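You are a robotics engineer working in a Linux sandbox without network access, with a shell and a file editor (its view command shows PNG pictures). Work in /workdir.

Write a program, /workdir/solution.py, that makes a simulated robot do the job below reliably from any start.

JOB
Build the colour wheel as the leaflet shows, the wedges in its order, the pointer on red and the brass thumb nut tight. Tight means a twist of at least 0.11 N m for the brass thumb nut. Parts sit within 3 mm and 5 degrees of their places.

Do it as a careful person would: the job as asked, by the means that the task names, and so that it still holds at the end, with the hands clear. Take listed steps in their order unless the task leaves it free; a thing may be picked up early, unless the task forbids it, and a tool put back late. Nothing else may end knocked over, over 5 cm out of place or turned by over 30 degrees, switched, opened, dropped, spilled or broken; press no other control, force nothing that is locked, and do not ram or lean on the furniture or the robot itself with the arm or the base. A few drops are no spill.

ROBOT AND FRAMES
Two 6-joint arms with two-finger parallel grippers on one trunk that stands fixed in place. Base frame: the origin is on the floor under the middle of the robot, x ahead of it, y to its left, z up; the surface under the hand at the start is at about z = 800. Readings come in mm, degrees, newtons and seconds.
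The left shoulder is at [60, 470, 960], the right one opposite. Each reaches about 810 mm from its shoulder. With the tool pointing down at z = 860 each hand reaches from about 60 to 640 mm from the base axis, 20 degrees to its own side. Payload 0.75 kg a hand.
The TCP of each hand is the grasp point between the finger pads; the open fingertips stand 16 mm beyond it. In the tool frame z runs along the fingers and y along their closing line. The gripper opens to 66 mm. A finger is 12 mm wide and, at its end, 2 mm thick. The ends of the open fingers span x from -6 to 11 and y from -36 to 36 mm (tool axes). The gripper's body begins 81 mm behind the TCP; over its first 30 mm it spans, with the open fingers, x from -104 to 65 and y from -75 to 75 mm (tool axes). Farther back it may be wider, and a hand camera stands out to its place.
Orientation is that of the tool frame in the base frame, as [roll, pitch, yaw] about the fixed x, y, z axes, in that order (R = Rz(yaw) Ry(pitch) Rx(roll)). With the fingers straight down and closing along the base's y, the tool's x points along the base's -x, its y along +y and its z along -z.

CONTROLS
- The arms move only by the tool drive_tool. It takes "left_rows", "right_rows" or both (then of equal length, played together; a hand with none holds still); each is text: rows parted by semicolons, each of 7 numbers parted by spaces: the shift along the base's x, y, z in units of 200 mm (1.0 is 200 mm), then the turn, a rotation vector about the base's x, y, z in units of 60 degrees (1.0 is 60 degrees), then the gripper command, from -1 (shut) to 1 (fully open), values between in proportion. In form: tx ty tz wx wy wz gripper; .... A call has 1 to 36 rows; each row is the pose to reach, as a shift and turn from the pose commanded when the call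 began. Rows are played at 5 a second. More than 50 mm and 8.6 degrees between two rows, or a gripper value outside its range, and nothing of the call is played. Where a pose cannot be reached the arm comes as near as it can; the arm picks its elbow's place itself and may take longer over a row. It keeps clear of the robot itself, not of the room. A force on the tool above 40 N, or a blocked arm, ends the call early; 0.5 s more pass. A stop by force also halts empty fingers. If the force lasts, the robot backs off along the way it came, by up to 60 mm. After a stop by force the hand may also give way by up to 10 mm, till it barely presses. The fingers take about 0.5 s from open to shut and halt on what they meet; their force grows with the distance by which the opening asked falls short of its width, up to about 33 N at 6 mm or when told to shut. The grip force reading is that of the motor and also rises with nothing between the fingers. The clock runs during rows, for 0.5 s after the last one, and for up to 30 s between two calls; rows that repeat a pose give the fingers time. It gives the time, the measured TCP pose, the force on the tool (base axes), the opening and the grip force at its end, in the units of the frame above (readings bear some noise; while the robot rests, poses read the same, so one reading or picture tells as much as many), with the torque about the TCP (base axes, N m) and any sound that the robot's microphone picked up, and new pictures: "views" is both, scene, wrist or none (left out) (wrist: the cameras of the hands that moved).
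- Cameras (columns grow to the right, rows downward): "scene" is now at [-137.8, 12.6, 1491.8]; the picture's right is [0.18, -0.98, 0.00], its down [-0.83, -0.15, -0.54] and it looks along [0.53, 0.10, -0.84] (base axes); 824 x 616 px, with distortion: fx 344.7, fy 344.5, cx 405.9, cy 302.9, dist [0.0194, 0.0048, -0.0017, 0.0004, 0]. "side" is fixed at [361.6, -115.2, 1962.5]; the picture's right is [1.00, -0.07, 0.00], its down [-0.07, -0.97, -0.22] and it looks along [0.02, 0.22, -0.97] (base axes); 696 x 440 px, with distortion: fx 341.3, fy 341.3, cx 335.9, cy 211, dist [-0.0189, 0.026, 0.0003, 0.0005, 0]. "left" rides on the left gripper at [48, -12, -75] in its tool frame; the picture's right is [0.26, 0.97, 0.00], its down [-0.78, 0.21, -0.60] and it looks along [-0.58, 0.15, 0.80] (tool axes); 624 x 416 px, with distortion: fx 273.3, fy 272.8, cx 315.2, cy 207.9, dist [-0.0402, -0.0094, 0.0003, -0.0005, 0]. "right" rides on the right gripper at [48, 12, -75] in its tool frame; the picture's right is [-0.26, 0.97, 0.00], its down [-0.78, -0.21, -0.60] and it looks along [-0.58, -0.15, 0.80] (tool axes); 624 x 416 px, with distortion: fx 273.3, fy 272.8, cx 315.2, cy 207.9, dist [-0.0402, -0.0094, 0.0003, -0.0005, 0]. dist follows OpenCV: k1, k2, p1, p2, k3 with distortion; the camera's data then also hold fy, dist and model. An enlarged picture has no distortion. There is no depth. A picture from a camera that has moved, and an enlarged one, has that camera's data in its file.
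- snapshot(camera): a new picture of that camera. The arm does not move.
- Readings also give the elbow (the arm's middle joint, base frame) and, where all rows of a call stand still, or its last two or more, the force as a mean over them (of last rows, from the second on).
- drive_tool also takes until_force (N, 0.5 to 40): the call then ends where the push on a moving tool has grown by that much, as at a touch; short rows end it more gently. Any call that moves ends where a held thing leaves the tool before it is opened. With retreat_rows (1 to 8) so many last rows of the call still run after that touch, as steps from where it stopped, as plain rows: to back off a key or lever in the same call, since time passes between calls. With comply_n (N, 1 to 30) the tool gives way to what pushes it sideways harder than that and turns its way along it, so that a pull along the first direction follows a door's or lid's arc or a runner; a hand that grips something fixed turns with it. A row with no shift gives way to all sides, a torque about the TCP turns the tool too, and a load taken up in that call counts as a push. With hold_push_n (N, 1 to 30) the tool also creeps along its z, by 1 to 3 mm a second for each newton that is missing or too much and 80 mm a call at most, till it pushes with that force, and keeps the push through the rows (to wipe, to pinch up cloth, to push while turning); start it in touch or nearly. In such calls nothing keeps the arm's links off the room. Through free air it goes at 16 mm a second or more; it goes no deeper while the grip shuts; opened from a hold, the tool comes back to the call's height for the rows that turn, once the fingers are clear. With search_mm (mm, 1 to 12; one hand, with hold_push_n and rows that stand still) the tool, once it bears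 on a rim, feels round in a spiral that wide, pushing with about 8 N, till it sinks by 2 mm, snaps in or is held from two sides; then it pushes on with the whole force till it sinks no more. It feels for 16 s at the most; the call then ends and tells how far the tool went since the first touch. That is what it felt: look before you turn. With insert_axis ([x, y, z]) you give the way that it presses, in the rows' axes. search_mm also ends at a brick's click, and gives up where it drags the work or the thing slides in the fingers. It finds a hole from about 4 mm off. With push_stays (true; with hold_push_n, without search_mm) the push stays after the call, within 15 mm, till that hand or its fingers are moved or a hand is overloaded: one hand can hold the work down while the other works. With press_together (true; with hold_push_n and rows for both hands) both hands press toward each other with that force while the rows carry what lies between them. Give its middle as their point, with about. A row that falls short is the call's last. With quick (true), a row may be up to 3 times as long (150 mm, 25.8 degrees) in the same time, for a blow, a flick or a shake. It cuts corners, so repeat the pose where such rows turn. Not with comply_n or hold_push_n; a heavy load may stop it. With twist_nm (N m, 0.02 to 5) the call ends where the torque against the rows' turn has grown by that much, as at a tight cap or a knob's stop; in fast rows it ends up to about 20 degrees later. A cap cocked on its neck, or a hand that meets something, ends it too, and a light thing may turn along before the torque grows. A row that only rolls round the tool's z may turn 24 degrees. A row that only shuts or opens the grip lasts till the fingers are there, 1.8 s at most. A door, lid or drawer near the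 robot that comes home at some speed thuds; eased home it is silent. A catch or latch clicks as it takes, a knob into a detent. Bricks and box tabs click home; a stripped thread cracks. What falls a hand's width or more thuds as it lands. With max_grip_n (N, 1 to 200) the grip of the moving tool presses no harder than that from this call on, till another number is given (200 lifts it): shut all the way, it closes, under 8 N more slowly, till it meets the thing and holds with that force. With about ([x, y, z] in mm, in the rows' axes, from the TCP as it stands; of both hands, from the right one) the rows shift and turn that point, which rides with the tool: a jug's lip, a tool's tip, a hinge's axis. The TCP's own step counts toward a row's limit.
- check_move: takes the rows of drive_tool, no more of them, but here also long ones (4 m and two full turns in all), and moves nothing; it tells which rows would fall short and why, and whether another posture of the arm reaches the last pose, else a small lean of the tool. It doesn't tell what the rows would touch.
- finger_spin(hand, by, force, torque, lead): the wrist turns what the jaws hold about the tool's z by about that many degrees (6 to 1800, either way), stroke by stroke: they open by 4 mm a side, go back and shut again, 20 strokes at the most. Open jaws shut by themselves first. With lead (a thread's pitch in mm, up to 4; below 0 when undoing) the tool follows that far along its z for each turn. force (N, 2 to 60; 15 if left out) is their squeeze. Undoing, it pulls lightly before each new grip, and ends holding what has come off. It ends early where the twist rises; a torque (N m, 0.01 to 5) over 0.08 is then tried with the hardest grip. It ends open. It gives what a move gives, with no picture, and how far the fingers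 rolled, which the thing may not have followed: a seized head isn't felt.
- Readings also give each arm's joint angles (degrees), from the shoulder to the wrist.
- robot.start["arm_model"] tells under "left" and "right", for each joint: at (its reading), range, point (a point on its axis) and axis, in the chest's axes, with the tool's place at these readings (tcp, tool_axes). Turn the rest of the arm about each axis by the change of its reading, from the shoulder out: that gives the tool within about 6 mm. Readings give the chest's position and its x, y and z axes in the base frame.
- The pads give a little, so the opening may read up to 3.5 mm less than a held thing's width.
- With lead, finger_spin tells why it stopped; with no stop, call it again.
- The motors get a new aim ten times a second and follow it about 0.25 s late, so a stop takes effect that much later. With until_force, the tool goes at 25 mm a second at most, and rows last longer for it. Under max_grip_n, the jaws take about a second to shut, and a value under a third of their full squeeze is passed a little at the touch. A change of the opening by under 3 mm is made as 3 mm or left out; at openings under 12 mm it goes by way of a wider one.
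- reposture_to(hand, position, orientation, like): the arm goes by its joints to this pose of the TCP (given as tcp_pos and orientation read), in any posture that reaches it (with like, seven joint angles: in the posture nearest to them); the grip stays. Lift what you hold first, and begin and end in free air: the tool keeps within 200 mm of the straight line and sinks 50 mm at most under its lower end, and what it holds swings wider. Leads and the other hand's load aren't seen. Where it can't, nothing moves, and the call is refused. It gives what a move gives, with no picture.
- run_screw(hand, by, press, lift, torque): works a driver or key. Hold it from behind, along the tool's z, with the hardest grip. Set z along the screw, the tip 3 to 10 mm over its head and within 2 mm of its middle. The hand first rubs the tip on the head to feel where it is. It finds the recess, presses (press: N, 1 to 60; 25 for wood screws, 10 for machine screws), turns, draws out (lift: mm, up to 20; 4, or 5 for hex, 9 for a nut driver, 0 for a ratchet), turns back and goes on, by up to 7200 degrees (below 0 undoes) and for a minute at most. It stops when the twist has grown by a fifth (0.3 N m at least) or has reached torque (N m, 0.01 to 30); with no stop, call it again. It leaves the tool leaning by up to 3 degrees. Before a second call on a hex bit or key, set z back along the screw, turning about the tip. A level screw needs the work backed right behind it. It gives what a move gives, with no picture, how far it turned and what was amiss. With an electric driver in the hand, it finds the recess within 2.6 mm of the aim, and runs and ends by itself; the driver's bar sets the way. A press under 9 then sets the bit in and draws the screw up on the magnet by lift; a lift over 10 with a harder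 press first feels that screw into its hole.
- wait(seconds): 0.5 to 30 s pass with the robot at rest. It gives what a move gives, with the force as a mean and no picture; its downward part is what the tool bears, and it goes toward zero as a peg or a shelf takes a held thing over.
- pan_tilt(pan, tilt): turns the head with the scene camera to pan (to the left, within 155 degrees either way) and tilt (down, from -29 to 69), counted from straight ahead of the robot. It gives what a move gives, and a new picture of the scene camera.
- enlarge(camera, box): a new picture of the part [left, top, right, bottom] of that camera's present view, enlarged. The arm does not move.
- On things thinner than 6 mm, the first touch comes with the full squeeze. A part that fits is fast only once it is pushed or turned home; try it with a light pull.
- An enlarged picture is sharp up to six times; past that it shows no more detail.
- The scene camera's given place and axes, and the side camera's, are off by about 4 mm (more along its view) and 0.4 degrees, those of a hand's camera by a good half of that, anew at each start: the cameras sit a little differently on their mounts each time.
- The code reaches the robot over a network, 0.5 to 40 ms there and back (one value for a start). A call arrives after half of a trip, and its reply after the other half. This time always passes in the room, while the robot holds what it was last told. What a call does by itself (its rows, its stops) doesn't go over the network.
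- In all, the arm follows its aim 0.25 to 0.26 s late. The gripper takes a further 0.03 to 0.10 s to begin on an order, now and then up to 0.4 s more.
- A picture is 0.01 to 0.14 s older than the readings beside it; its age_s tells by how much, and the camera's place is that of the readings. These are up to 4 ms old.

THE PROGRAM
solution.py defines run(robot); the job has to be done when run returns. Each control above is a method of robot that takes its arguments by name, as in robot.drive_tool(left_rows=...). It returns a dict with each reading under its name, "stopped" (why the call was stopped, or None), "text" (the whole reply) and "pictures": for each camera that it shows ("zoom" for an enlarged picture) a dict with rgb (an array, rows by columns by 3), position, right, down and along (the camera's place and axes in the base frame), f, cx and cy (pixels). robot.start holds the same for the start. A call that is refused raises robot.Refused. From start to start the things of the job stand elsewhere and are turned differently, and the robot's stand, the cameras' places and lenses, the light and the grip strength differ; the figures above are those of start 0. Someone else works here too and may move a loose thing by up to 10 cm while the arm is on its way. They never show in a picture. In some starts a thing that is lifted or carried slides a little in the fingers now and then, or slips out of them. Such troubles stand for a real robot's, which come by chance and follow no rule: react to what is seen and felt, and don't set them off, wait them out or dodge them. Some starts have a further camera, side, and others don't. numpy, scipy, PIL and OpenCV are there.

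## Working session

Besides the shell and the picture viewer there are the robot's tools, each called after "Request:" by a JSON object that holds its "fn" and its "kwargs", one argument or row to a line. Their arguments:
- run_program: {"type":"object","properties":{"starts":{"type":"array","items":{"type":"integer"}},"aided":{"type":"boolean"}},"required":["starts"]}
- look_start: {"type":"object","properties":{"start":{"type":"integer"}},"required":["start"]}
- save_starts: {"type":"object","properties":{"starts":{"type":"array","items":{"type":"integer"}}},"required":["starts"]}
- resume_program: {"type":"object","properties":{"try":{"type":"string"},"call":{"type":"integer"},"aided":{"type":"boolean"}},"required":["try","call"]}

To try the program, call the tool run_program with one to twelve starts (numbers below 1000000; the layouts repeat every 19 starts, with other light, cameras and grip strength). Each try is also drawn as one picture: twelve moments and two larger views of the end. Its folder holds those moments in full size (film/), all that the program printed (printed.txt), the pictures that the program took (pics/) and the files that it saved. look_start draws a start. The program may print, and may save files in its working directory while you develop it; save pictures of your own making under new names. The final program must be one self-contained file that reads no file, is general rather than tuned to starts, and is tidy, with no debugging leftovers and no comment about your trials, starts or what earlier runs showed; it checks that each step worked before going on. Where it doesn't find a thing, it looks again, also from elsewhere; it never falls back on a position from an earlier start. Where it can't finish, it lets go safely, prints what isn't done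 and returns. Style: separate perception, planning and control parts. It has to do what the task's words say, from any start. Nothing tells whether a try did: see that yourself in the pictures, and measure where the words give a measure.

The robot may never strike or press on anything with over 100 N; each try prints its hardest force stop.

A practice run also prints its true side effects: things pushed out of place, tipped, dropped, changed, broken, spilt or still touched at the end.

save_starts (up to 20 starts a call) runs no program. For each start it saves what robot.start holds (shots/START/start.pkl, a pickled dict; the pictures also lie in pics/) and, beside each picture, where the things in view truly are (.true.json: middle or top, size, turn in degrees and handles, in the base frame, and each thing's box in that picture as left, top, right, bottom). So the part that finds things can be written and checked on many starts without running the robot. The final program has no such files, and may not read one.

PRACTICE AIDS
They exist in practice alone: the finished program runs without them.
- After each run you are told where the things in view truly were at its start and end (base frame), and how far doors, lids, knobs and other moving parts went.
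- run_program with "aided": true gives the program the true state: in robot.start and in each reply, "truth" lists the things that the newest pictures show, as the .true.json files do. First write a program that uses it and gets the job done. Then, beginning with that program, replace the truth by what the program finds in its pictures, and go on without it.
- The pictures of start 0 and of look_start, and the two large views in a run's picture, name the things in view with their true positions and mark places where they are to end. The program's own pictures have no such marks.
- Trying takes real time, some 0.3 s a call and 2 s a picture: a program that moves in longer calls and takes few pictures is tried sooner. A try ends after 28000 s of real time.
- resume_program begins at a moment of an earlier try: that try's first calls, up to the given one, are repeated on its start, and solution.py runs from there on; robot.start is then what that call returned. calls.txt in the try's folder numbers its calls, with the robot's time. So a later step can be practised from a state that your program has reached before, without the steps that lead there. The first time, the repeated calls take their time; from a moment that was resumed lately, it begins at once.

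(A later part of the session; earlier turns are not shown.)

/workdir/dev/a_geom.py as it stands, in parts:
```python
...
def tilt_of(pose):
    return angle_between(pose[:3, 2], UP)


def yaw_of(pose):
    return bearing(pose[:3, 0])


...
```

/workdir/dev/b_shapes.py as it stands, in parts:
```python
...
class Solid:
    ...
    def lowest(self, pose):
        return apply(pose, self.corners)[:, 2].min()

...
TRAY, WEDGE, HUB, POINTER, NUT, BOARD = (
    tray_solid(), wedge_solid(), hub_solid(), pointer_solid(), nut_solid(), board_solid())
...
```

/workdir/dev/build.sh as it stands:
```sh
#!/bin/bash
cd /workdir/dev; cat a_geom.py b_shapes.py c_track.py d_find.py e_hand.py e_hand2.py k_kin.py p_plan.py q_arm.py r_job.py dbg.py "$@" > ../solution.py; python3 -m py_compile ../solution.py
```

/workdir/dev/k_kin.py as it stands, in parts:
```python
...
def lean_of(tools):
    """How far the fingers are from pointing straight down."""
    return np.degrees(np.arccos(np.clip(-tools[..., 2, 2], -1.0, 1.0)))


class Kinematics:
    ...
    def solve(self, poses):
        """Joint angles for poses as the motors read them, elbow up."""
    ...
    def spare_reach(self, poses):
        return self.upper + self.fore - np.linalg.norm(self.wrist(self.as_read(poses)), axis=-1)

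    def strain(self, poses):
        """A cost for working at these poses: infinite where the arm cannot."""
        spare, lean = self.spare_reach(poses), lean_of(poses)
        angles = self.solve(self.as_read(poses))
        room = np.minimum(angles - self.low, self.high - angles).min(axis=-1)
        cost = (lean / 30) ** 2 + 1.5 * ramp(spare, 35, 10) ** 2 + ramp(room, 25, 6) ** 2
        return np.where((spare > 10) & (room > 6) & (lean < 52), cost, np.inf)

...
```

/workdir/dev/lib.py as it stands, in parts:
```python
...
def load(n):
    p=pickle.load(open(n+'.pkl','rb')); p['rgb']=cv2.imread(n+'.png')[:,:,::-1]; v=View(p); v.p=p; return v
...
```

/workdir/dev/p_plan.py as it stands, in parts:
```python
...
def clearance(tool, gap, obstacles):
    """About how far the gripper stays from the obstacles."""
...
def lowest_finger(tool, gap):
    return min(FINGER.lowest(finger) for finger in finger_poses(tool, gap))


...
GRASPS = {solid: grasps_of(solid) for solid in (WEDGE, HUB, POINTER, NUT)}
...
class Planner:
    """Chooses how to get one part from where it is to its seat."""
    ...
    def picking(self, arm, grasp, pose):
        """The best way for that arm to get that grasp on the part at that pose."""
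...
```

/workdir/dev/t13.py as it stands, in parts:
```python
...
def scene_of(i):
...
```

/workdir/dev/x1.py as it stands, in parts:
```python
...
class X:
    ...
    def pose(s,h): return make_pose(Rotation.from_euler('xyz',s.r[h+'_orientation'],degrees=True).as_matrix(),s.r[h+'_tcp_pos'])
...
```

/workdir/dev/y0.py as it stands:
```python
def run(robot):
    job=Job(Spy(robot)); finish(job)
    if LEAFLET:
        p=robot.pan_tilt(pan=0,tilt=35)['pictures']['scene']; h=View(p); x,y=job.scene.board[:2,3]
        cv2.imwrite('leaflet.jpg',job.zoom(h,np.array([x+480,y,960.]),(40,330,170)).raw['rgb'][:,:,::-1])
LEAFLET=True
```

```bash
cd /workdir/dev; ./build.sh y0.py; cat lib.py | head -60; cat > t22.py <<'E'
exec(open('/workdir/dev/t13.py').read().split("if __name__")[0])
sc,arms=scene_of(13)
print(sc.tray[:3,3])
for p in sc.parts: print(p.name,np.round(p.pose[:3,3]),round(yaw_of(p.pose)),round(tilt_of(p.pose),1))
p=sc.parts[0]; pl=Planner(sc,arms,p)
for a in arms:
    print(a.name,a.kin.shoulder,a.kin.upper,a.kin.fore,a.kin.hand)
    for g in GRASPS[WEDGE]:
        t=p.pose@g.tool
        if lean_of(t)<65 and a.kin.spare_reach(t)>-30:
            print(' ',round(g.width),'lean %.0f spare %.0f'%(lean_of(t),a.kin.spare_reach(t)),np.round(a.kin.solve(t)),'strain %.1f'%a.kin.strain(t),'clear %.1f'%clearance(t,g.width+8,pl.obstacles),'low %.1f'%(lowest_finger(t,g.width+8)-p.solid.lowest(p.pose)),pl.picking(a,g,p.pose).cost)
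E
python3 t22.py; ls /workdir/shots/13/pics
```

```text
import pickle,sys,glob,time,os,json
exec(''.join(open('/workdir/dev/'+f).read() for f in ['a_geom.py','b_shapes.py','c_track.py','d_find.py','e_hand.py','k_kin.py','p_plan.py']))
LOG=lambda *a:None
np.set_printoptions(precision=2,suppress=True,linewidth=200)
def load(n):
    p=pickle.load(open(n+'.pkl','rb')); p['rgb']=cv2.imread(n+'.png')[:,:,::-1]; v=View(p); v.p=p; return v
def tname(part): return {'hub':'grey hub','pointer':'white pointer','nut':'brass thumb nut'}.get(part.name,part.name+' wedge')
def tcentre(part,T): return apply(T,{'pointer':[16,0,0],'nut':[0,0,-3]}.get(part.name,[0,0,0]))
def crop(v,model,T,size=300,rad=None,label=''):
    c=v.project(T[:3,3])[0]; r=(rad or model.members[0][1].radius*1.25)*v.scale(T[:3,3]); s=size/2/r
    A=np.array([[s,0,size/2-s*c[0]],[0,s,size/2-s*c[1]]]); im=cv2.warpAffine(np.ascontiguousarray(v.p['rgb'][:,:,::-1]),A,(size,size),flags=cv2.INTER_CUBIC)
    for n,e,px,nr in model.visible(v,T):
        for u in px: cv2.circle(im,tuple((A@[*u,1]).round().astype(int)),1,(0,255,0),-1)
    cv2.putText(im,label,(2,12),0,.38,(0,255,255),1); return im
def mont(ims,cols,out='/workdir/v/m.png'):
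    ims=list(ims)
    while len(ims)%cols: ims.append(ims[0]*0)
    cv2.imwrite(out,np.vstack([np.hstack(ims[i:i+cols]) for i in range(0,len(ims),cols)]))
def readpose(r,h): return make_pose(Rotation.from_euler('xyz',r[h+'_orientation'],degrees=True).as_matrix(),r[h+'_tcp_pos'])
exec(open('/workdir/dev/e_hand2.py').read())
def dload(f):
    d=pickle.load(open(f,'rb')); p=d['pic']; p['rgb']=cv2.imdecode(p['rgb'],1); v=View(p); v.p=p; v.pose=d['pose']; v.covers=[(FINGER,c) for c in d['covers']]; return v,d
class FakeArm: pass
def cload(run,n):
    st=pickle.load(open('/workdir/runs/%s/ck_%d.pkl'%(run,n),'rb')); sc=Scene()
    for p,(a,b) in zip(sc.parts,st['parts']): p.pose,p.on_tray=a,b
    sc.tray,sc.board=st['tray'],st['board']; arms=[]
    for d in st['arms']:
        a=FakeArm(); k=Kinematics.__new__(Kinematics); k.__dict__.update(d['kin']); a.__dict__.update(d); a.kin=k; a.tool=k.truly(a.read); arms.append(a)
    return sc,arms,st
def pload(f):
    p=json.load(open(f[:-4]+'.json')); p['rgb']=cv2.imread(f)[:,:,::-1]; v=View(p); v.p=p; return v
def truth(s):
    TR={}
    for f in glob.glob(f'/workdir/shots/{s%19}/pics/*.true.json'): TR.update({t['name']:t for t in json.load(open(f))['things']})
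    return TR
def overlay(v,model,T):
    im=np.ascontiguousarray(v.p['rgb'][:,:,::-1]).copy()
    for n,e,px,nr in model.visible(v,T):
        for u in px: cv2.circle(im,tuple(u.round().astype(int)),1,(0,255,0),-1)
    return im
[516. -30. 824.]
red [ 646. -192.  818.] -154 5.0
orange [423. 160. 820.] 13 0.0
yellow [568. 230. 820.] -10 0.0
green [ 471. -180.  820.] 170 0.0
teal [643. 123. 821.] 89 1.0
blue [ 471. -325.  820.] 86 0.0
purple [500. 218. 820.] -177 0.0
pink [ 566. -178.  820.] 170 0.0
hub [487. 311. 823.] -18 0.0
pointer [ 551. -418.  814.] 96 0.0
nut [642. 282. 814.] -90 90.0
left [ 60.1 470.2 959.9] 305.80459447169864 300.00156666257595 199.81641574205076
right [  60.1 -469.8  959.9] 305.83307538590395 299.96759825021104 199.71745041432914
000_left.json
000_left.png
000_left.true.json
000_right.json
000_right.png
000_right.true.json
000_scene.json
000_scene.png
000_scene.true.json
000_side.json
000_side.png
000_side.true.json
```

```bash
cd /workdir/dev; cat a_geom.py b_shapes.py; python3 -c "
import json
for t in json.load(open('/workdir/shots/13/pics/000_scene.true.json'))['things']: print(t)
"
```

```text
"""Build the colour wheel: eight wedges, the hub, the pointer and the thumb nut.

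Lengths are in mm and angles in degrees. A pose is a 4 x 4 matrix, in the robot's
base frame unless its name says otherwise.
"""
import copy
import itertools

import cv2
import numpy as np
from scipy.spatial import ConvexHull
from scipy.spatial.transform import Rotation


# =============================================================================
# Geometry
# =============================================================================

UP = np.array([0.0, 0.0, 1.0])


def unit(v):
    v = np.asarray(v, float)
    return v / np.maximum(np.linalg.norm(v, axis=-1, keepdims=True), 1e-12)


def wrap(angle):
    return (angle + 180.0) % 360.0 - 180.0


def heading(angle):
    return np.array([np.cos(np.radians(angle)), np.sin(np.radians(angle)), 0.0])


def bearing(v):
    return np.degrees(np.arctan2(v[1], v[0]))


def make_pose(rotation=None, position=None):
    pose = np.eye(4)
    if rotation is not None:
        pose[:3, :3] = rotation
    if position is not None:
        pose[:3, 3] = position
    return pose


def shift(x, y=None, z=None):
    return make_pose(position=x if y is None else (x, y, z))


def turn(rotvec):
    return make_pose(cv2.Rodrigues(np.radians(np.asarray(rotvec, float)))[0])


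def turn_z(angle):
    return turn(UP * angle)


def turn_about(point, rotvec):
    return shift(point) @ turn(rotvec) @ shift(-np.asarray(point))


def inverse(pose):
    rotation = pose[:3, :3].T
    return make_pose(rotation, -rotation @ pose[:3, 3])


def apply(pose, points):
    return np.asarray(points, float) @ pose[:3, :3].T + pose[:3, 3]


def rotvec_of(pose):
    return Rotation.from_matrix(pose[:3, :3]).as_rotvec(degrees=True)


def difference(goal, pose):
    """Shift and turn, about the base's axes, that take pose to goal."""
    return goal[:3, 3] - pose[:3, 3], rotvec_of(goal @ inverse(pose))


def angle_between(a, b):
    return np.degrees(np.arccos(np.clip(unit(a) @ unit(b), -1.0, 1.0)))


def swing(a, b):
    """Rotation vector of the least turn that takes direction a to direction b."""
    return unit(np.cross(a, b)) * angle_between(a, b)


def tilt_of(pose):
    return angle_between(pose[:3, 2], UP)


def yaw_of(pose):
    return bearing(pose[:3, 0])


def levelled(pose):
    return turn_about(pose[:3, 3], swing(pose[:3, 2], UP)) @ pose


def blend(a, b, share):
    move, rotvec = difference(b, a)
    return make_pose(turn(share * rotvec)[:3, :3] @ a[:3, :3], a[:3, 3] + share * move)


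def circle(radius, count=48, start=0.0):
    angles = np.radians(start + np.arange(count) * 360.0 / count)
    return radius * np.column_stack([np.cos(angles), np.sin(angles)])


def octagon(apothem):
    return circle(apothem / np.cos(np.pi / 8), 8, -22.5)


# =============================================================================
# Solids
# =============================================================================

SHARP, SMOOTH, HOLE, RIM, OUTLINE, CREASE = range(6)


class Hull:
    """A convex solid, kept as its corners and its face planes."""

    def __init__(self, corners):
        self.corners = np.asarray(corners, float)
        planes = ConvexHull(self.corners).equations
        self.planes = planes[np.unique(planes.round(4), axis=0, return_index=True)[1]]

    def distance(self, points):
        """About how far outside the solid the points lie (below zero inside)."""
        return (points @ self.planes[:, :3].T + self.planes[:, 3]).max(axis=-1)

    def hides(self, eye, points, grow):
        """Which points the solid, grown by so much, covers from the eye."""
        start = self.planes[:, :3] @ eye + self.planes[:, 3] - grow
        slope = (points - eye) @ self.planes[:, :3].T
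        cross = -start / np.where(np.abs(slope) < 1e-9, 1e-9, slope)
        enter = np.where(slope <= -1e-9, cross, 0.0).max(axis=1)
        leave = np.where(slope > -1e-9, cross, 1.0).min(axis=1)
        return np.maximum(enter, 0) < np.minimum(leave, 1)


def raised(outline, z):
    return np.column_stack([outline, np.full(len(outline), z)])


def prism_hull(outline, low, high):
    return Hull(np.vstack([raised(outline, low), raised(outline, high)]))


def edge_rows(a, b, first, second, kind, spacing):
    """Samples along an edge: point, tangent, the two faces' normals and the kind."""
    length = np.linalg.norm(b - a)
    margin = 1.5 if length > 8 else 0.0
    count = max(1, round((length - 2 * margin) / spacing))
    steps = margin + (np.arange(count) + 0.5) * (length - 2 * margin) / count
    return [np.r_[a + step * unit(b - a), unit(b - a), first, second, kind] for step in steps]


def prism_rows(outline, low, high, spacing, hole=0.0):
    """Edge samples of an anticlockwise outline drawn out along z."""
    starts = raised(outline, 0.0)
    ends = np.roll(starts, -1, axis=0)
    normals = np.cross(unit(ends - starts), UP)
    rows = []
    for z, lid in ((low, -UP), (high, UP)):
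        for a, b, normal in zip(starts, ends, normals):
            rows += edge_rows(a + z * UP, b + z * UP, lid, normal, SHARP, spacing)
        if hole:
            rows += [np.r_[hole * d + z * UP, np.cross(UP, d), lid, -d, HOLE]
                     for d in raised(circle(1.0, 16), 0.0)]
    for corner, before, after in zip(starts, np.roll(normals, 1, axis=0), normals):
        if np.cross(before, after)[2] > 0:
            rows += edge_rows(corner + low * UP, corner + high * UP, before, after,
                              SHARP if before @ after < 0.8 else SMOOTH, spacing)
    return rows


def lathe_rows(profile, kinds):
    """Edge samples of a profile (radius, z) turned about z, with a kind for each inner corner."""
    rows = []
    for before, corner, after, kind in zip(profile, profile[1:], profile[2:], kinds):
        count = 16 if kind == HOLE else 36
        line = np.array([(radius, 0, z) for radius, z in (before, corner, after)], float)
        first, second = np.cross(unit(np.diff(line, axis=0)), [0, 1, 0])
        if kind == HOLE and not first[2]:
            first, second = second, first
        for spin in (turn_z(angle) for angle in np.arange(count) * 360.0 / count):
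            if kind is not None:
                rows.append(np.r_[apply(spin, [line[1], [0, 1, 0], first, second]).ravel(), kind])
            if corner[0] == after[0] and kind != HOLE:
                sides = [apply(spin, heading(side * 180 / count)) for side in (-1, 1)]
                rows += edge_rows(*apply(spin, line[1:]), *sides, SMOOTH, 2.0)
    return rows


class Edges:
    """The edge samples that an eye can see, in the solid's frame."""

    def __init__(self, points, tangents, outward, kinds):
        self.points, self.tangents, self.outward, self.kinds = points, tangents, outward, kinds

    def only(self, keep):
        return Edges(self.points[keep], self.tangents[keep], self.outward[keep], self.kinds[keep])

    def moved(self, pose):
        return Edges(apply(pose, self.points), self.tangents @ pose[:3, :3].T,
                     self.outward @ pose[:3, :3].T, self.kinds)


class Solid:
    """A rigid thing: samples of its edges, and the convex pieces that it is made of."""

    def __init__(self, rows, hulls, bevel=0.0):
        rows = np.array(rows)
        self.points, self.tangents, self.first, self.second = np.split(rows[:, :12], 4, axis=1)
        self.kinds = rows[:, 12].astype(int)
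        self.hulls, self.bevel = hulls, bevel
        self.corners = np.vstack([hull.corners for hull in hulls])
        self.probes = np.vstack([self.points, self.corners])
        self.radius = np.linalg.norm(self.corners, axis=1).max()

    def edges(self, eye):
        sight = unit(eye - self.points)
        first, second = (np.sum(sight * normal, axis=1) for normal in (self.first, self.second))
        outline = (self.kinds <= SMOOTH) & ((first > 0) != (second > 0))
        crease = (self.kinds == SHARP) & (np.minimum(first, second) > 0.12)
        hole = (self.kinds == HOLE) & (first > 0.3)
        rim = (self.kinds == RIM) & ((second < 0) | (second > 0.3))
        outward = self.first + self.second
        graze = unit(np.cross(self.tangents, sight))
        graze *= np.sign(np.sum(graze * outward, axis=1))[:, None]
        corner = outward / (1 + np.sum(self.first * self.second, axis=1))[:, None]
        rounding = np.where(outline[:, None], graze, unit(outward)) - corner
        points = self.points + self.bevel * rounding * (outline | crease)[:, None]
        kinds = np.where(outline, OUTLINE, np.where(crease, CREASE, self.kinds))
        edges = Edges(points, self.tangents, np.where(outline[:, None], graze, self.second), kinds)
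        edges = edges.only(outline | crease | hole | rim)
        if len(self.hulls) > 1 or rim.any():
            edges = edges.only(~self.hides(eye, edges.points, -self.bevel - 0.3))
        return edges

    def hides(self, eye, points, grow):
        return np.any([hull.hides(eye, points, grow) for hull in self.hulls], axis=0)

    def distance(self, points):
        return np.min([hull.distance(points) for hull in self.hulls], axis=0)

    def lowest(self, pose):
        return apply(pose, self.corners)[:, 2].min()

    def highest(self, pose):
        return apply(pose, self.corners)[:, 2].max()


# =============================================================================
# The kit, and what the leaflet shows
# =============================================================================

TABLE_Z = 800.0
WORK_AREA = np.array([[130.0, -720.0], [780.0, 720.0]])
BOARD_SIZE = np.array([224.0, 800.0, 9.0])
BOARD_Z = TABLE_Z + BOARD_SIZE[2]
PLATE = 15.0
WALL = 6.0
POST_SHOULDER, POST_TOP = 38.0, 53.0
TRAY_APOTHEM = 96.0
POCKET_IN, POCKET_OUT = 42.9, 91.35
WEDGE_LENGTH, WEDGE_NARROW, WEDGE_HEIGHT = 47.0, 15.5, 22.0
HUB_RADIUS, HUB_HEIGHT = 25.0, 28.0
POINTER_HEIGHT = 10.0
NUT_RADIUS, NUT_HEAD, NUT_COLLAR = 14.0, 10.0, 6.0
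THREAD_LENGTH = 8.0
WEDGE_ORDER = ("red", "orange", "yellow", "green", "teal", "blue", "purple", "pink")


def tray_solid():
    """The wheel's base: origin on the post's axis at the pockets' floor, x toward red."""
    spoke = 1.35 / np.cos(np.pi / 8)
    pocket = [(x, side * (x * np.tan(np.pi / 8) - spoke)) for x, side in
              ((POCKET_IN, -1), (POCKET_OUT, -1), (POCKET_OUT, 1), (POCKET_IN, 1))]
    loops = [apply(turn_z(45 * i), raised(pocket, WALL)) for i in range(8)]
    loops += [raised(octagon(39.3), WALL), raised(octagon(TRAY_APOTHEM)[::-1], WALL)]
    rows = [row for loop in loops for a, b in zip(loop, np.roll(loop, -1, axis=0))
            for row in edge_rows(a, b, UP, np.cross(UP, unit(b - a)), RIM, 4.0)]
    return Solid(rows, [prism_hull(octagon(TRAY_APOTHEM), -PLATE, WALL),
                        prism_hull(octagon(6.0), 0.0, POST_SHOULDER),
                        prism_hull(octagon(4.0), POST_SHOULDER, POST_TOP)])


def wedge_solid():
    """Origin in the middle, x toward the wide end."""
    x, half = WEDGE_LENGTH / 2, WEDGE_HEIGHT / 2
    wide = WEDGE_NARROW + WEDGE_LENGTH * np.tan(np.pi / 8)
    outline = [(-x, -WEDGE_NARROW), (x, -wide), (x, wide), (-x, WEDGE_NARROW)]
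    return Solid(prism_rows(outline, -half, half, 3.0), [prism_hull(outline, -half, half)], 0.8)


def hub_solid():
    half = HUB_HEIGHT / 2
    return Solid(prism_rows(circle(HUB_RADIUS), -half, half, 3.0),
                 [prism_hull(circle(HUB_RADIUS, 24), -half, half)], 0.6)


def pointer_solid():
    """Origin in the middle of the hole, x toward the tip."""
    half = POINTER_HEIGHT / 2
    arc = np.array([15.0 * heading(angle)[:2] for angle in np.linspace(36.87, 143.13, 10)])
    tail, tip = [(-34, 9), (-34, -9)], [(66, -1.5), (66, 1.5)]
    pieces = [circle(15.0, 16), tail + [(0, -9), (0, 9)], tip + [(12, 9), (12, -9)]]
    return Solid(prism_rows([*tip, *arc, *tail, *-arc], -half, half, 3.0, hole=6.5),
                 [prism_hull(piece, -half, half) for piece in pieces])


def nut_solid():
    """Origin in the middle of the knurled, chamfered head, the collar below it."""
    top, bottom = NUT_HEAD / 2, -NUT_HEAD / 2 - NUT_COLLAR
    head = [(NUT_RADIUS - 1, top), (NUT_RADIUS, top - 1), (NUT_RADIUS, 1 - top), (NUT_RADIUS - 1, -top)]
    profile = [(4.3, 0), (4.3, top), *head, (8, -top), (8, bottom), (4.3, bottom), (4.3, 0)]
    rows = lathe_rows(profile, [HOLE, SHARP, SMOOTH, SMOOTH, SHARP, None, SHARP, HOLE])
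    return Solid(rows, [Hull(np.vstack([raised(circle(radius, 16), z) for radius, z in head])),
                        prism_hull(circle(8.0, 16), bottom, -top)])


def board_solid():
    x, y, z = BOARD_SIZE / 2
    outline = [(-x, -y), (x, -y), (x, y), (-x, y)]
    return Solid(prism_rows(outline, -z, z, 8.0), [prism_hull(outline, -z, z)])


TRAY, WEDGE, HUB, POINTER, NUT, BOARD = (
    tray_solid(), wedge_solid(), hub_solid(), pointer_solid(), nut_solid(), board_solid())


class Part:
    """A piece of the kit: its shape and seat, where it was last seen, and how it was handled."""

    def __init__(self, name, solid, seat):
        self.name, self.solid, self.seat = name, solid, seat
        self.round = solid in (HUB, NUT)
        self.pose = None
        self.on_tray = None
        self.takes, self.set_downs = [], 0


def kit():
    """The parts in the leaflet's order: red at the far side, then clockwise, then the stack."""
    ring = shift((POCKET_IN + POCKET_OUT) / 2, 0, WEDGE_HEIGHT / 2)
    nut_z = HUB_HEIGHT + POINTER_HEIGHT + NUT_COLLAR + NUT_HEAD / 2
    return [Part(name, WEDGE, turn_z(-45 * i) @ ring) for i, name in enumerate(WEDGE_ORDER)] + [
        Part("hub", HUB, shift(0, 0, HUB_HEIGHT / 2)),
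        Part("pointer", POINTER, shift(0, 0, HUB_HEIGHT + POINTER_HEIGHT / 2)),
        Part("nut", NUT, shift(0, 0, nut_z))]


# =============================================================================
# The gripper
# =============================================================================

FULL_GAP = 66.0
TIP_Z = 16.1
PAD_X = 3.6
FINGER_TIP = np.array([(-1.3, 0, TIP_Z), (8.6, 0, TIP_Z), (8.6, 1.5, TIP_Z), (-1.3, 1.5, TIP_Z)])
FINGER_WAIST = np.array([(-9.2, 0, -20), (19.0, 0, -20), (15.8, 16.8, -20), (-6.0, 16.8, -20)])
FINGER_ROOT = np.array([(-17, 3, -56), (24, 3, -56), (26, 34, -56), (-17, 34, -56)])
KNUCKLE = np.array([(x, y, z) for x in (-17, 27) for y in (6, 36) for z in (-42, -81)], float)


def finger_solid():
    """The finger on the +y side, in the tool's frame, with the gripper shut."""
    rows = (edge_rows(FINGER_TIP[0], FINGER_WAIST[0], UP, UP, SHARP, 2.0)
            + edge_rows(FINGER_TIP[0], FINGER_TIP[1], UP, UP, SHARP, 1.0)
            + edge_rows(FINGER_TIP[2], FINGER_WAIST[2], UP, UP, SHARP, 2.0))
    return Solid(rows, [Hull(np.vstack([FINGER_TIP, FINGER_WAIST])),
                        Hull(np.vstack([FINGER_WAIST, FINGER_ROOT])), Hull(KNUCKLE)])


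FINGER = finger_solid()
BODY = Hull(list(itertools.product((-104, 65), (-75, 75), (-81, -140))))


def finger_poses(tool, gap):
    """Frames of the two fingers; the second is the mirror image of the first."""
    return [tool @ np.diag([1.0, side, 1.0, 1.0]) @ shift(0, gap / 2, 0) for side in (1, -1)]


{'name': 'colour wheel base', 'centre': [516.0, -30.0, 843.0], 'size': [192.0, 192.0, 68.0], 'yaw': -90.0, 'tilt': 0, 'foot_top_z': [809.0, 877.0], 'box': [366, 349, 443, 410]}
{'name': 'red wedge', 'centre': [646.0, -192.0, 818.0], 'size': [47.0, 70.0, 22.0], 'yaw': -154.0, 'tilt': 5, 'foot_top_z': [804.0, 833.0], 'box': [451, 349, 464, 353]}
{'name': 'orange wedge', 'centre': [423.0, 160.0, 820.0], 'size': [47.0, 70.0, 22.0], 'yaw': 13.0, 'tilt': 0, 'foot_top_z': [809.0, 831.0], 'box': [310, 396, 340, 421]}
{'name': 'yellow wedge', 'centre': [568.0, 230.0, 820.0], 'size': [47.0, 70.0, 22.0], 'yaw': -10.0, 'tilt': 0, 'foot_top_z': [809.0, 831.0], 'box': [298, 356, 323, 375]}
{'name': 'green wedge', 'centre': [471.0, -180.0, 820.0], 'size': [47.0, 70.0, 22.0], 'yaw': 170.0, 'tilt': 0, 'foot_top_z': [809.0, 831.0], 'box': [450, 379, 479, 401]}
{'name': 'teal wedge', 'centre': [643.0, 123.0, 821.0], 'size': [47.0, 70.0, 22.0], 'yaw': 89.0, 'tilt': 1, 'foot_top_z': [809.0, 833.0], 'box': [342, 335, 358, 353]}
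{'name': 'blue wedge', 'centre': [471.0, -325.0, 820.0], 'size': [47.0, 70.0, 22.0], 'yaw': 86.0, 'tilt': 0, 'foot_top_z': [809.0, 831.0], 'box': [509, 375, 533, 402]}
{'name': 'purple wedge', 'centre': [500.0, 218.0, 820.0], 'size': [47.0, 70.0, 22.0], 'yaw': -177.0, 'tilt': 0, 'foot_top_z': [809.0, 831.0], 'box': [291, 375, 320, 395]}
{'name': 'pink wedge', 'centre': [566.0, -178.0, 820.0], 'size': [47.0, 70.0, 22.0], 'yaw': 170.0, 'tilt': 0, 'foot_top_z': [809.0, 831.0], 'box': [444, 353, 463, 372]}
{'name': 'grey hub', 'centre': [487.0, 311.0, 823.0], 'size': [50.0, 50.0, 28.0], 'yaw': -18.0, 'tilt': 0, 'foot_top_z': [809.0, 837.0], 'box': [256, 377, 280, 401]}
{'name': 'white pointer', 'centre': [549.0, -402.0, 814.0], 'size': [30.0, 100.0, 10.0], 'yaw': 6.0, 'tilt': 0, 'foot_top_z': [809.0, 819.0], 'box': [522, 360, 560, 371]}
{'name': 'brass thumb nut', 'centre': [639.0, 282.0, 814.0], 'size': [28.0, 28.0, 16.0], 'yaw': -72.0, 'tilt': 90, 'foot_top_z': [794.0, 833.0]}
{'name': 'colour wheel work board', 'centre': [516.0, -30.0, 804.0], 'size': [800.0, 224.0, 9.0], 'yaw': -90.0, 'tilt': 0, 'foot_top_z': [800.0, 809.0], 'box': [234, 347, 573, 424]}
```

Request:
{"fn": "look_start", "kwargs": {
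  "start": 13
}}

```text
clock: 0.0
left_tcp_pos: [325.6, 138.7, 1024.8]
left_orientation: [179.4, -0.4, 179.9]
left_ft_force: [-0.1, -0.2, 0.4]
left_torque: [0.0, -0.04, -0.01]
left_finger_gap: 66.0
left_grip_force: 0.3
left_joint angles: [51.3, 13.4, 0.0, 79.2, 0.0, 88.2, 51.1]
left_elbow: [140.1, 371.2, 1238.0]
right_tcp_pos: [339.2, -100.6, 1024.3]
right_orientation: [-179.3, -0.3, 180.0]
right_ft_force: [1.0, 0.2, 0.7]
right_torque: [0.05, -0.04, 0.0]
right_finger_gap: 66.0
right_grip_force: 0.0
right_joint angles: [53.0, 21.6, 0.0, 67.0, -0.1, 92.1, 52.9]
right_elbow: [159.9, -337.8, 1217.0]
chest position: [0.1, 0.2, 959.9]
chest axes: [[1.0, -0.0002, 0.0], [0.0002, 1.0, 0.0], [0.0, 0.0, 1.0]]
head pan, tilt: [-2.7, 36.2]
pictures: runs/017_start13/pics/000_scene.png, runs/017_start13/pics/000_right.png, runs/017_start13/pics/000_left.png, runs/017_start13/pics/000_side.png
```

View /workdir/runs/017_start13/pics/000_scene.png

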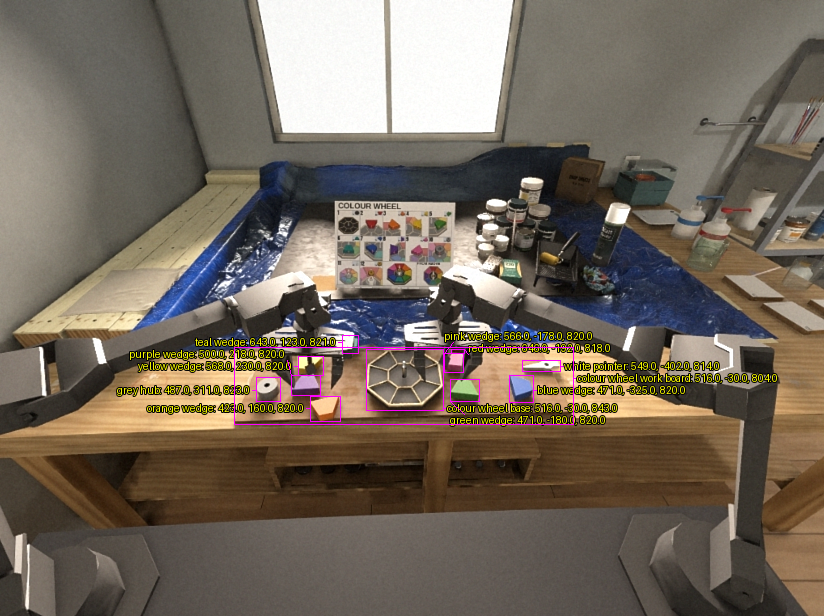

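View /workdir/runs/017_start13/pics/000_side.png

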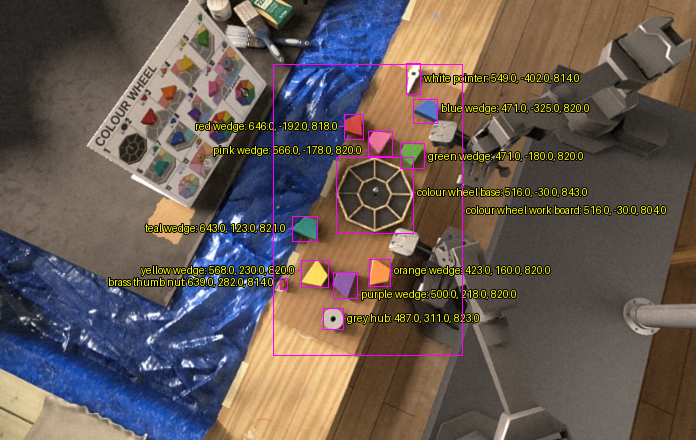

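```bash
cd /workdir/dev; cat e_hand.py e_hand2.py dbg.py; cat ed.py
```

```text
def finger_edges(gap):
    """Points, tangents and outward directions of the finger edges that a hand camera sees."""
    outward = np.where(np.abs(FINGER.tangents[:, :1]) > 0.9, UP,
                       np.where(FINGER.points[:, :1] < 0, [-1.0, 0, 0], [1.0, 1.0, 0]))
    edges = Edges(FINGER.points, FINGER.tangents, outward, FINGER.kinds)
    both = [edges.moved(pose) for pose in finger_poses(np.eye(4), gap)]
    return [np.vstack([getattr(side, field) for side in both])
            for field in ("points", "tangents", "outward")]


def find_mount(views, mount, gap):
    """Correct the camera's place on the gripper by where the fingers show in its pictures."""
    view = views[0]
    bright = np.mean([np.log(v.image.max(axis=2) + 25.0) for v in views], axis=0)
    points, tangents, outward = finger_edges(gap)

    def pixels_at(offset, nudge=0.0):
        return view.project(apply(view.pose @ inverse(mount), points - offset + nudge))

    run = unit(pixels_at(0.0, 0.1 * tangents) - pixels_at(0.0))
    normals = np.column_stack([run[:, 1], -run[:, 0]])
    normals *= np.sign(np.sum((pixels_at(0.0, 0.1 * outward) - pixels_at(0.0)) * normals, 1))[:, None]
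    best = np.zeros(3)
    for step, count, width in ((1.0, 8, 2.5), (0.4, 3, 1.2), (0.15, 3, 1.0)):
        blurred = cv2.GaussianBlur(bright, (0, 0), width / 2)
        grid = best + step * np.array(list(itertools.product(range(-count, count + 1), repeat=3)))
        pixels = np.array([pixels_at(offset) for offset in grid])
        rise = sample(blurred, pixels + width * normals) - sample(blurred, pixels - width * normals)
        score = (rise / (np.abs(rise) + 0.4)).mean(axis=1)
        best = grid[score.argmax()]
    return shift(best) @ mount, score.max()


def track_tray(view, scene, covers=(), window=8.0):
    """Fit the tray, with what is on it, near where it is believed to be."""
    model, sigma = scene.wheel(covers), [30, 30, 30, 8, 8, 8]
    fits = [refine(view, model, scene.tray, 7, scene.tray, [3, 3, 2, 0.8, 0.8, 1.0])]
    if fits[0].support < 0.78 or window > 10:
        guesses = [shift(0, 0, z) @ turn_about(view.eye, yaw * UP) @ scene.tray
                   for yaw in ((0, -3, 3, -6, 6) if window > 10 else (0,)) for z in (0, -6, 6)]
        found = slide_search(view, model, guesses, int(2 * window * view.scale(scene.tray[:3, 3])), 4)
        fits += [refine(view, model, refine(view, model, pose, 14, pose, sigma).pose, 4, pose, sigma)
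                 for _, pose in found[:3]]
    return max(fits, key=lambda fit: fit.support)


def track_part(view, part, pose, window, covers=()):
    """Fit a part near where it is believed to be; gives the merit and the fit."""
    middle = pose[:3, 3]
    if part.solid is NUT:
        guesses = [pose] + [shift(middle) @ attitude for attitude in attitudes(part, False)]
    elif window < 8:
        guesses = [pose]
    else:
        guesses = [shift(depth * unit(middle - view.eye)) @ turn_about(middle, yaw * UP) @ pose
                   for depth in (0, -9, 9) for yaw in ((0,) if part.round else (0, -7, 7))]
    return best_fit(view, part, guesses, window, [20, 20, 10, 8, 8, 8], covers,
                    keep=8 if part.solid is NUT else 3)


def track_held(view, part, tool, held, search):
    """Fit a part in the fingers; its pose is counted in the tool's frame."""
    view, sigma = view.seen_from(tool), [6, 1, 6, 3, 8, 4]
    if not search:
        fit = refine(view, model_of(part), held, 8, held, sigma)
        if fit.support > 0.7:
            fit.pose = same_way_round(part, fit.pose, held)
            return merit_of(view, part, fit), fit
    guesses = [shift(0, 0, depth) @ turn_about([PAD_X, 0, 10], [0, lean, 0]) @ held
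               for depth in (0, -4, 4) for lean in (0, -8, 8, -18, 18)]
    found = slide_search(view, model_of(part), guesses, 24, 3)
    fits = [refine(view, model_of(part), pose, 10, pose, sigma) for _, pose in found[:4]]
    merit, fit = max(((merit_of(view, part, fit), fit) for fit in fits),
                     key=lambda result: result[0], default=(0.0, Fit(held)))
    fit.pose = same_way_round(part, fit.pose, held)
    return merit, fit


def same_way_round(part, pose, like):
    """For a round part, the pose spun about its axis to be most like another."""
    if not part.round:
        return pose
    return make_pose(turn(swing(like[:3, 2], pose[:3, 2]))[:3, :3] @ like[:3, :3], pose[:3, 3])


def misfit(view, part, pose, like):
    """By how many mm, across the line of sight, two poses of a part differ at the most."""
    points = np.zeros((1, 3)) if part.round else part.solid.corners
    gaps = view.project(apply(pose, points)) - view.project(apply(like, points))
    return np.linalg.norm(gaps, axis=1).max() / view.scale(like[:3, 3])


def seen_on_tray(view, scene, part, tray):
    """A part's pose on the tray if it is in its place, else None.

    The pointer may be turned in its place, and the nut may stand higher on the thread.
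    """
    covers = [(TRAY, tray)] + [(other.solid, tray @ other.on_tray) for other in scene.parts
                               if other is not part and other.on_tray is not None]
    places, window, sigma = [part.seat], 5.0, [4, 4, 3, 4, 4, 4]
    if part.solid is POINTER:
        places = [turn_z(yaw) @ part.seat for yaw in range(0, 360, 4)]
        window, sigma = 2.5, [2, 2, 2, 2, 2, 6]
    elif part.solid is NUT:
        places = [shift(0, 0, z) @ part.seat for z in np.arange(0, THREAD_LENGTH + 2, 1.5)]
        window, sigma = 4.0, [2, 2, 4, 1, 1, 1]
    merit, fit = best_fit(view, part, [tray @ place for place in places], window, sigma, covers)
    found = inverse(tray) @ fit.pose
    if part.solid is POINTER:
        places = [turn_z(yaw_of(found)) @ part.seat]
    off, rise = min((misfit(view, part, fit.pose, tray @ place), abs((found - place)[2, 3]))
                    for place in places)
    LOG("seat", view, scene, part, tray, covers, merit, fit, off)
    if merit < 0.4 or off > (2.8 if part.solid is WEDGE else 3.5) or rise > 6.0:
        return None
    return shift(found[:3, 3]) if part.solid is NUT else places[0]


import pickle,time,traceback
np.set_printoptions(precision=1,suppress=True,linewidth=220)
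_N=[0]; _TXT=open('log.txt','w'); _CLOCK=[0]
def say(*a):
    print(*a,file=_TXT,flush=True)
def tname(part): return {'hub':'grey hub','pointer':'white pointer','nut':'brass thumb nut'}.get(part.name,part.name+' wedge')
def _save(tag,view,models,extra=None):
    _N[0]+=1; n='d%03d_%s'%(_N[0],tag); im=np.ascontiguousarray(view.raw['rgb'][:,:,::-1]).copy()
    for v,m,T,col in models:
        for _,e,px,nr in m.visible(v,T):
            for u in px: cv2.circle(im,tuple(u.round().astype(int)),1,col,-1)
    cv2.imwrite(n+'.jpg',im)
    p=dict(view.raw); p['rgb']=cv2.imencode('.png',p['rgb'])[1]
    pickle.dump(dict(pic=p,pose=view.pose,covers=[c[1] for c in view.covers],**(extra or {})),open(n+'.pkl','wb')); return _N[0]
_vi=View.__init__
def _init(s,p): _vi(s,p); s.raw=p
View.__init__=_init
def D(a,b): d,w=difference(a,b); return '%s %s'%(d,w)
def LOG(kind,*a):
    if kind=='survey': part,m,f=a; say('survey',part.name,'%.2f'%m,f and f.pose[:3,3],f and '%.0f'%tilt_of(f.pose))
    if kind=='plan':
        part,s=a; say('== plan',part.name,s.arm and s.arm.name,'%.1f'%s.cost,'take lean %.0f gap %.0f'%(lean_of(s.take),s.gap) if s.take is not None else '','spot %s tilt %.0f'%(s.spot[:3,3],tilt_of(s.spot)) if s.spot is not None else 'seat')
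    if kind=='tray':
        j,arm,v,f,cov=a; n=_save('tray',v,[(v,j.scene.wheel(cov),f.pose,(0,255,0))],dict(tray=j.scene.tray,fit=f.pose,tool=arm.tool,on={p.name:p.on_tray for p in j.scene.parts},load=j.load and j.load.name,held=j.held)); say(n,'tray',arm.name[0],'%.2f %d'%(f.support,f.count),D(f.pose,j.scene.tray),'t',arm.reply['clock'])
    if kind=='part':
        arm,v,p,m,f=a; n=_save(p.name,v,[(v,model_of(p),f.pose,(0,255,0))],dict(name=p.name,prior=p.pose,fit=f.pose)); say(n,'part',p.name,'%.2f/%.2f'%(m,f.support),f.pose[:3,3],'tilt %.1f'%tilt_of(f.pose),D(f.pose,p.pose))
    if kind=='held':
        j,arm,v,m,f=a; n=_save('held_'+j.load.name,v,[(v,model_of(j.load),arm.tool@f.pose,(255,255,0))],dict(name=j.load.name,tool=arm.tool,prior=j.held,fit=f.pose)); say(n,'held','%.2f/%.2f %d'%(m,f.support,f.count),f.pose[:3,3],D(f.pose,j.held),'gap',arm.gap)
    if kind=='at': arm,T=a; say('   at',D(arm.tool,T),'F',arm.reply[arm.name+'_ft_force'])
    if kind=='shut': arm,w=a; say('   shut',arm.gap,w,arm.reply[arm.name+'_grip_force'])
    if kind=='snap':
        j,arm,tag=a; v=arm.look(); cov=[(j.load.solid,arm.tool@j.held)]; f=track_tray(v,j.scene,cov); m,h=track_held(v,j.load,arm.tool,j.held,False)
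        rel=inverse(f.pose@j.load.seat)@arm.tool@h.pose
        n=_save(tag,v,[(v,j.scene.wheel(cov),f.pose,(0,255,0)),(v,model_of(j.load),arm.tool@h.pose,(255,255,0))],dict(name=j.load.name,tray=f.pose,tool=arm.tool,held=h.pose,on={p.name:p.on_tray for p in j.scene.parts})); say(n,tag,'rel',D(rel,np.eye(4)),'traymove',(f.pose-j.scene.tray)[:3,3],'%.2f %.2f'%(f.support,m),'F',arm.reply[arm.name+'_ft_force'])
    if kind=='seat':
        v,sc,p,tray,cov,m,f,off=a; n=_save('seat_'+p.name,v,[(v,model_of(p,cov),f.pose,(0,255,0))],dict(name=p.name,tray=tray,fit=f.pose,on={p.name:p.on_tray for p in sc.parts})); say(n,'SEAT',p.name,'%.2f/%.2f'%(m,f.support),'off %.1f'%off,D(inverse(tray@p.seat)@f.pose,np.eye(4)))
    if kind=='wheel':
        j,v,f=a; n=_save('wheel',v,[(v,j.scene.wheel(),f.pose,(0,255,0))],dict(fit=f.pose,on={p.name:p.on_tray for p in j.scene.parts})); say(n,'wheel %.2f %d'%(f.support,f.count),f.pose[:3,3],'yaw %.1f'%yaw_of(f.pose))
    if kind=='sighting':
        v,p,m,f=a; n=_save('sight_'+p.name,v,[(v,model_of(p),f.pose,(0,255,0))] if f else [],dict(name=p.name)); say(n,'sighting',p.name,'%.2f'%m,f and f.pose[:3,3],f and '%.0f'%tilt_of(f.pose))
    if kind=='step':
        j,s=a; checkpoint(j,s.__name__)
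    if kind=='trouble': say('TROUBLE',a[0])
    if kind=='twist':
        arm,r=a; say('   twist %.3f %.3f'%tuple(r),'lag %.2f'%(arm.kin.solve(arm.aim)-arm.kin.solve(arm.read))[5],'Fz',arm.reply[arm.name+'_ft_force'][2],'gap',arm.gap,arm.tool[:3,3])
    if kind=='nut':
        arm,tag=a; r=arm.reply; h=arm.name; say('   nut',tag,'q6 %.0f lean %.1f Tw %.2f Fz %.1f gap %.1f'%(arm.kin.solve(arm.read)[5],lean_of(arm.tool),arm.read[:3,2]@r[h+'_torque'],r[h+'_ft_force'][2],arm.gap),arm.tool[:3,3])
    if kind=='say': say(*a)
class Spy:
    def __init__(s,robot,n=0): s._r=robot; s.n=n; s.start=robot.start; s.Refused=robot.Refused
    def __getattr__(s,name):
        f=getattr(s._r,name)
        def g(**k):
            r=f(**k); s.n+=1
            for key in r:
                if 'sound' in key or 'heard' in key: say('   SOUND',s.n,name,r[key])
            if r.get('stopped'): say('   STOP',s.n,name,r['stopped'])
            return r
        return g
def checkpoint(job,tag=''):
    st=dict(more=[dict(takes=p.takes,set_downs=p.set_downs) for p in job.scene.parts],parts=[(p.pose,p.on_tray) for p in job.scene.parts],tray=job.scene.tray,board=job.scene.board,busy=job.busy and job.busy.name,load=job.load and job.load.name,held=job.held,cal=[a.name for a in job.calibrated],
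      extra={k:v for k,v in job.__dict__.items() if k not in('robot','scene','arms','busy','load','held','calibrated','hub','pointer','nut')},
      arms=[{**{k:v for k,v in a.__dict__.items() if k not in('robot','kin','lens','reply')},'kin':a.kin.__dict__,'lens':{**a.lens.raw,'rgb':a.lens.raw['rgb'].shape},'reply':{k:v for k,v in a.reply.items() if k!='pictures'}} for a in job.arms])
    pickle.dump(st,open('ck_%d.pkl'%job.robot.n,'wb')); say('CHECKPOINT',job.robot.n,tag,'t',max(a.reply['clock'] for a in job.arms),'cpu %.0f'%time.process_time())
def restore(robot,run,n):
    import glob
    st=pickle.load(open(glob.glob('/workdir/runs/%s/ck_%d.pkl'%(run,n))[0],'rb')); job=Job.__new__(Job); job.robot=Spy(robot,n); job.scene=Scene(); job.arms=[]
    for p,(a,b) in zip(job.scene.parts,st['parts']): p.pose,p.on_tray=a,b
    [p.__dict__.update(x) for p,x in zip(job.scene.parts,st.get('more',[]))]; job.scene.tray,job.scene.board=st['tray'],st['board']; job.__dict__.update(st['extra']); job.hub,job.pointer,job.nut=job.scene.parts[-3:]
    for d in st['arms']:
        a=Arm.__new__(Arm); k=Kinematics.__new__(Kinematics); k.__dict__.update(d['kin']); a.__dict__.update(d); a.kin=k; a.lens=View({**d['lens'],'rgb':np.zeros(d['lens']['rgb'],np.uint8)}); a.robot=job.robot; job.arms.append(a)
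    job.calibrated=[a for a in job.arms if a.name in st['cal']]
    job.busy={a.name:a for a in job.arms}.get(st['busy']); job.load={p.name:p for p in job.scene.parts}.get(st['load']); job.held=st['held']; return job
def finish(job):
    try: job.build()
    except Exception: say(traceback.format_exc()); print('CRASH'); job.troubled=True
    job.leave(); print('undone',job.undone()); say('END undone',job.undone(),'cpu %.0f'%time.process_time())
def sub(f,*pairs):
    s=open(f).read()
    for a,b in zip(pairs[::2],pairs[1::2]):
        assert s.count(a)==1,(f,s.count(a),a)
        s=s.replace(a,b)
    open(f,'w').write(s)
def between(f,a,b,new):
    s=open(f).read(); i=s.index(a); j=s.index(b,i) if b else len(s); open(f,'w').write(s[:i]+new+s[j:])
```

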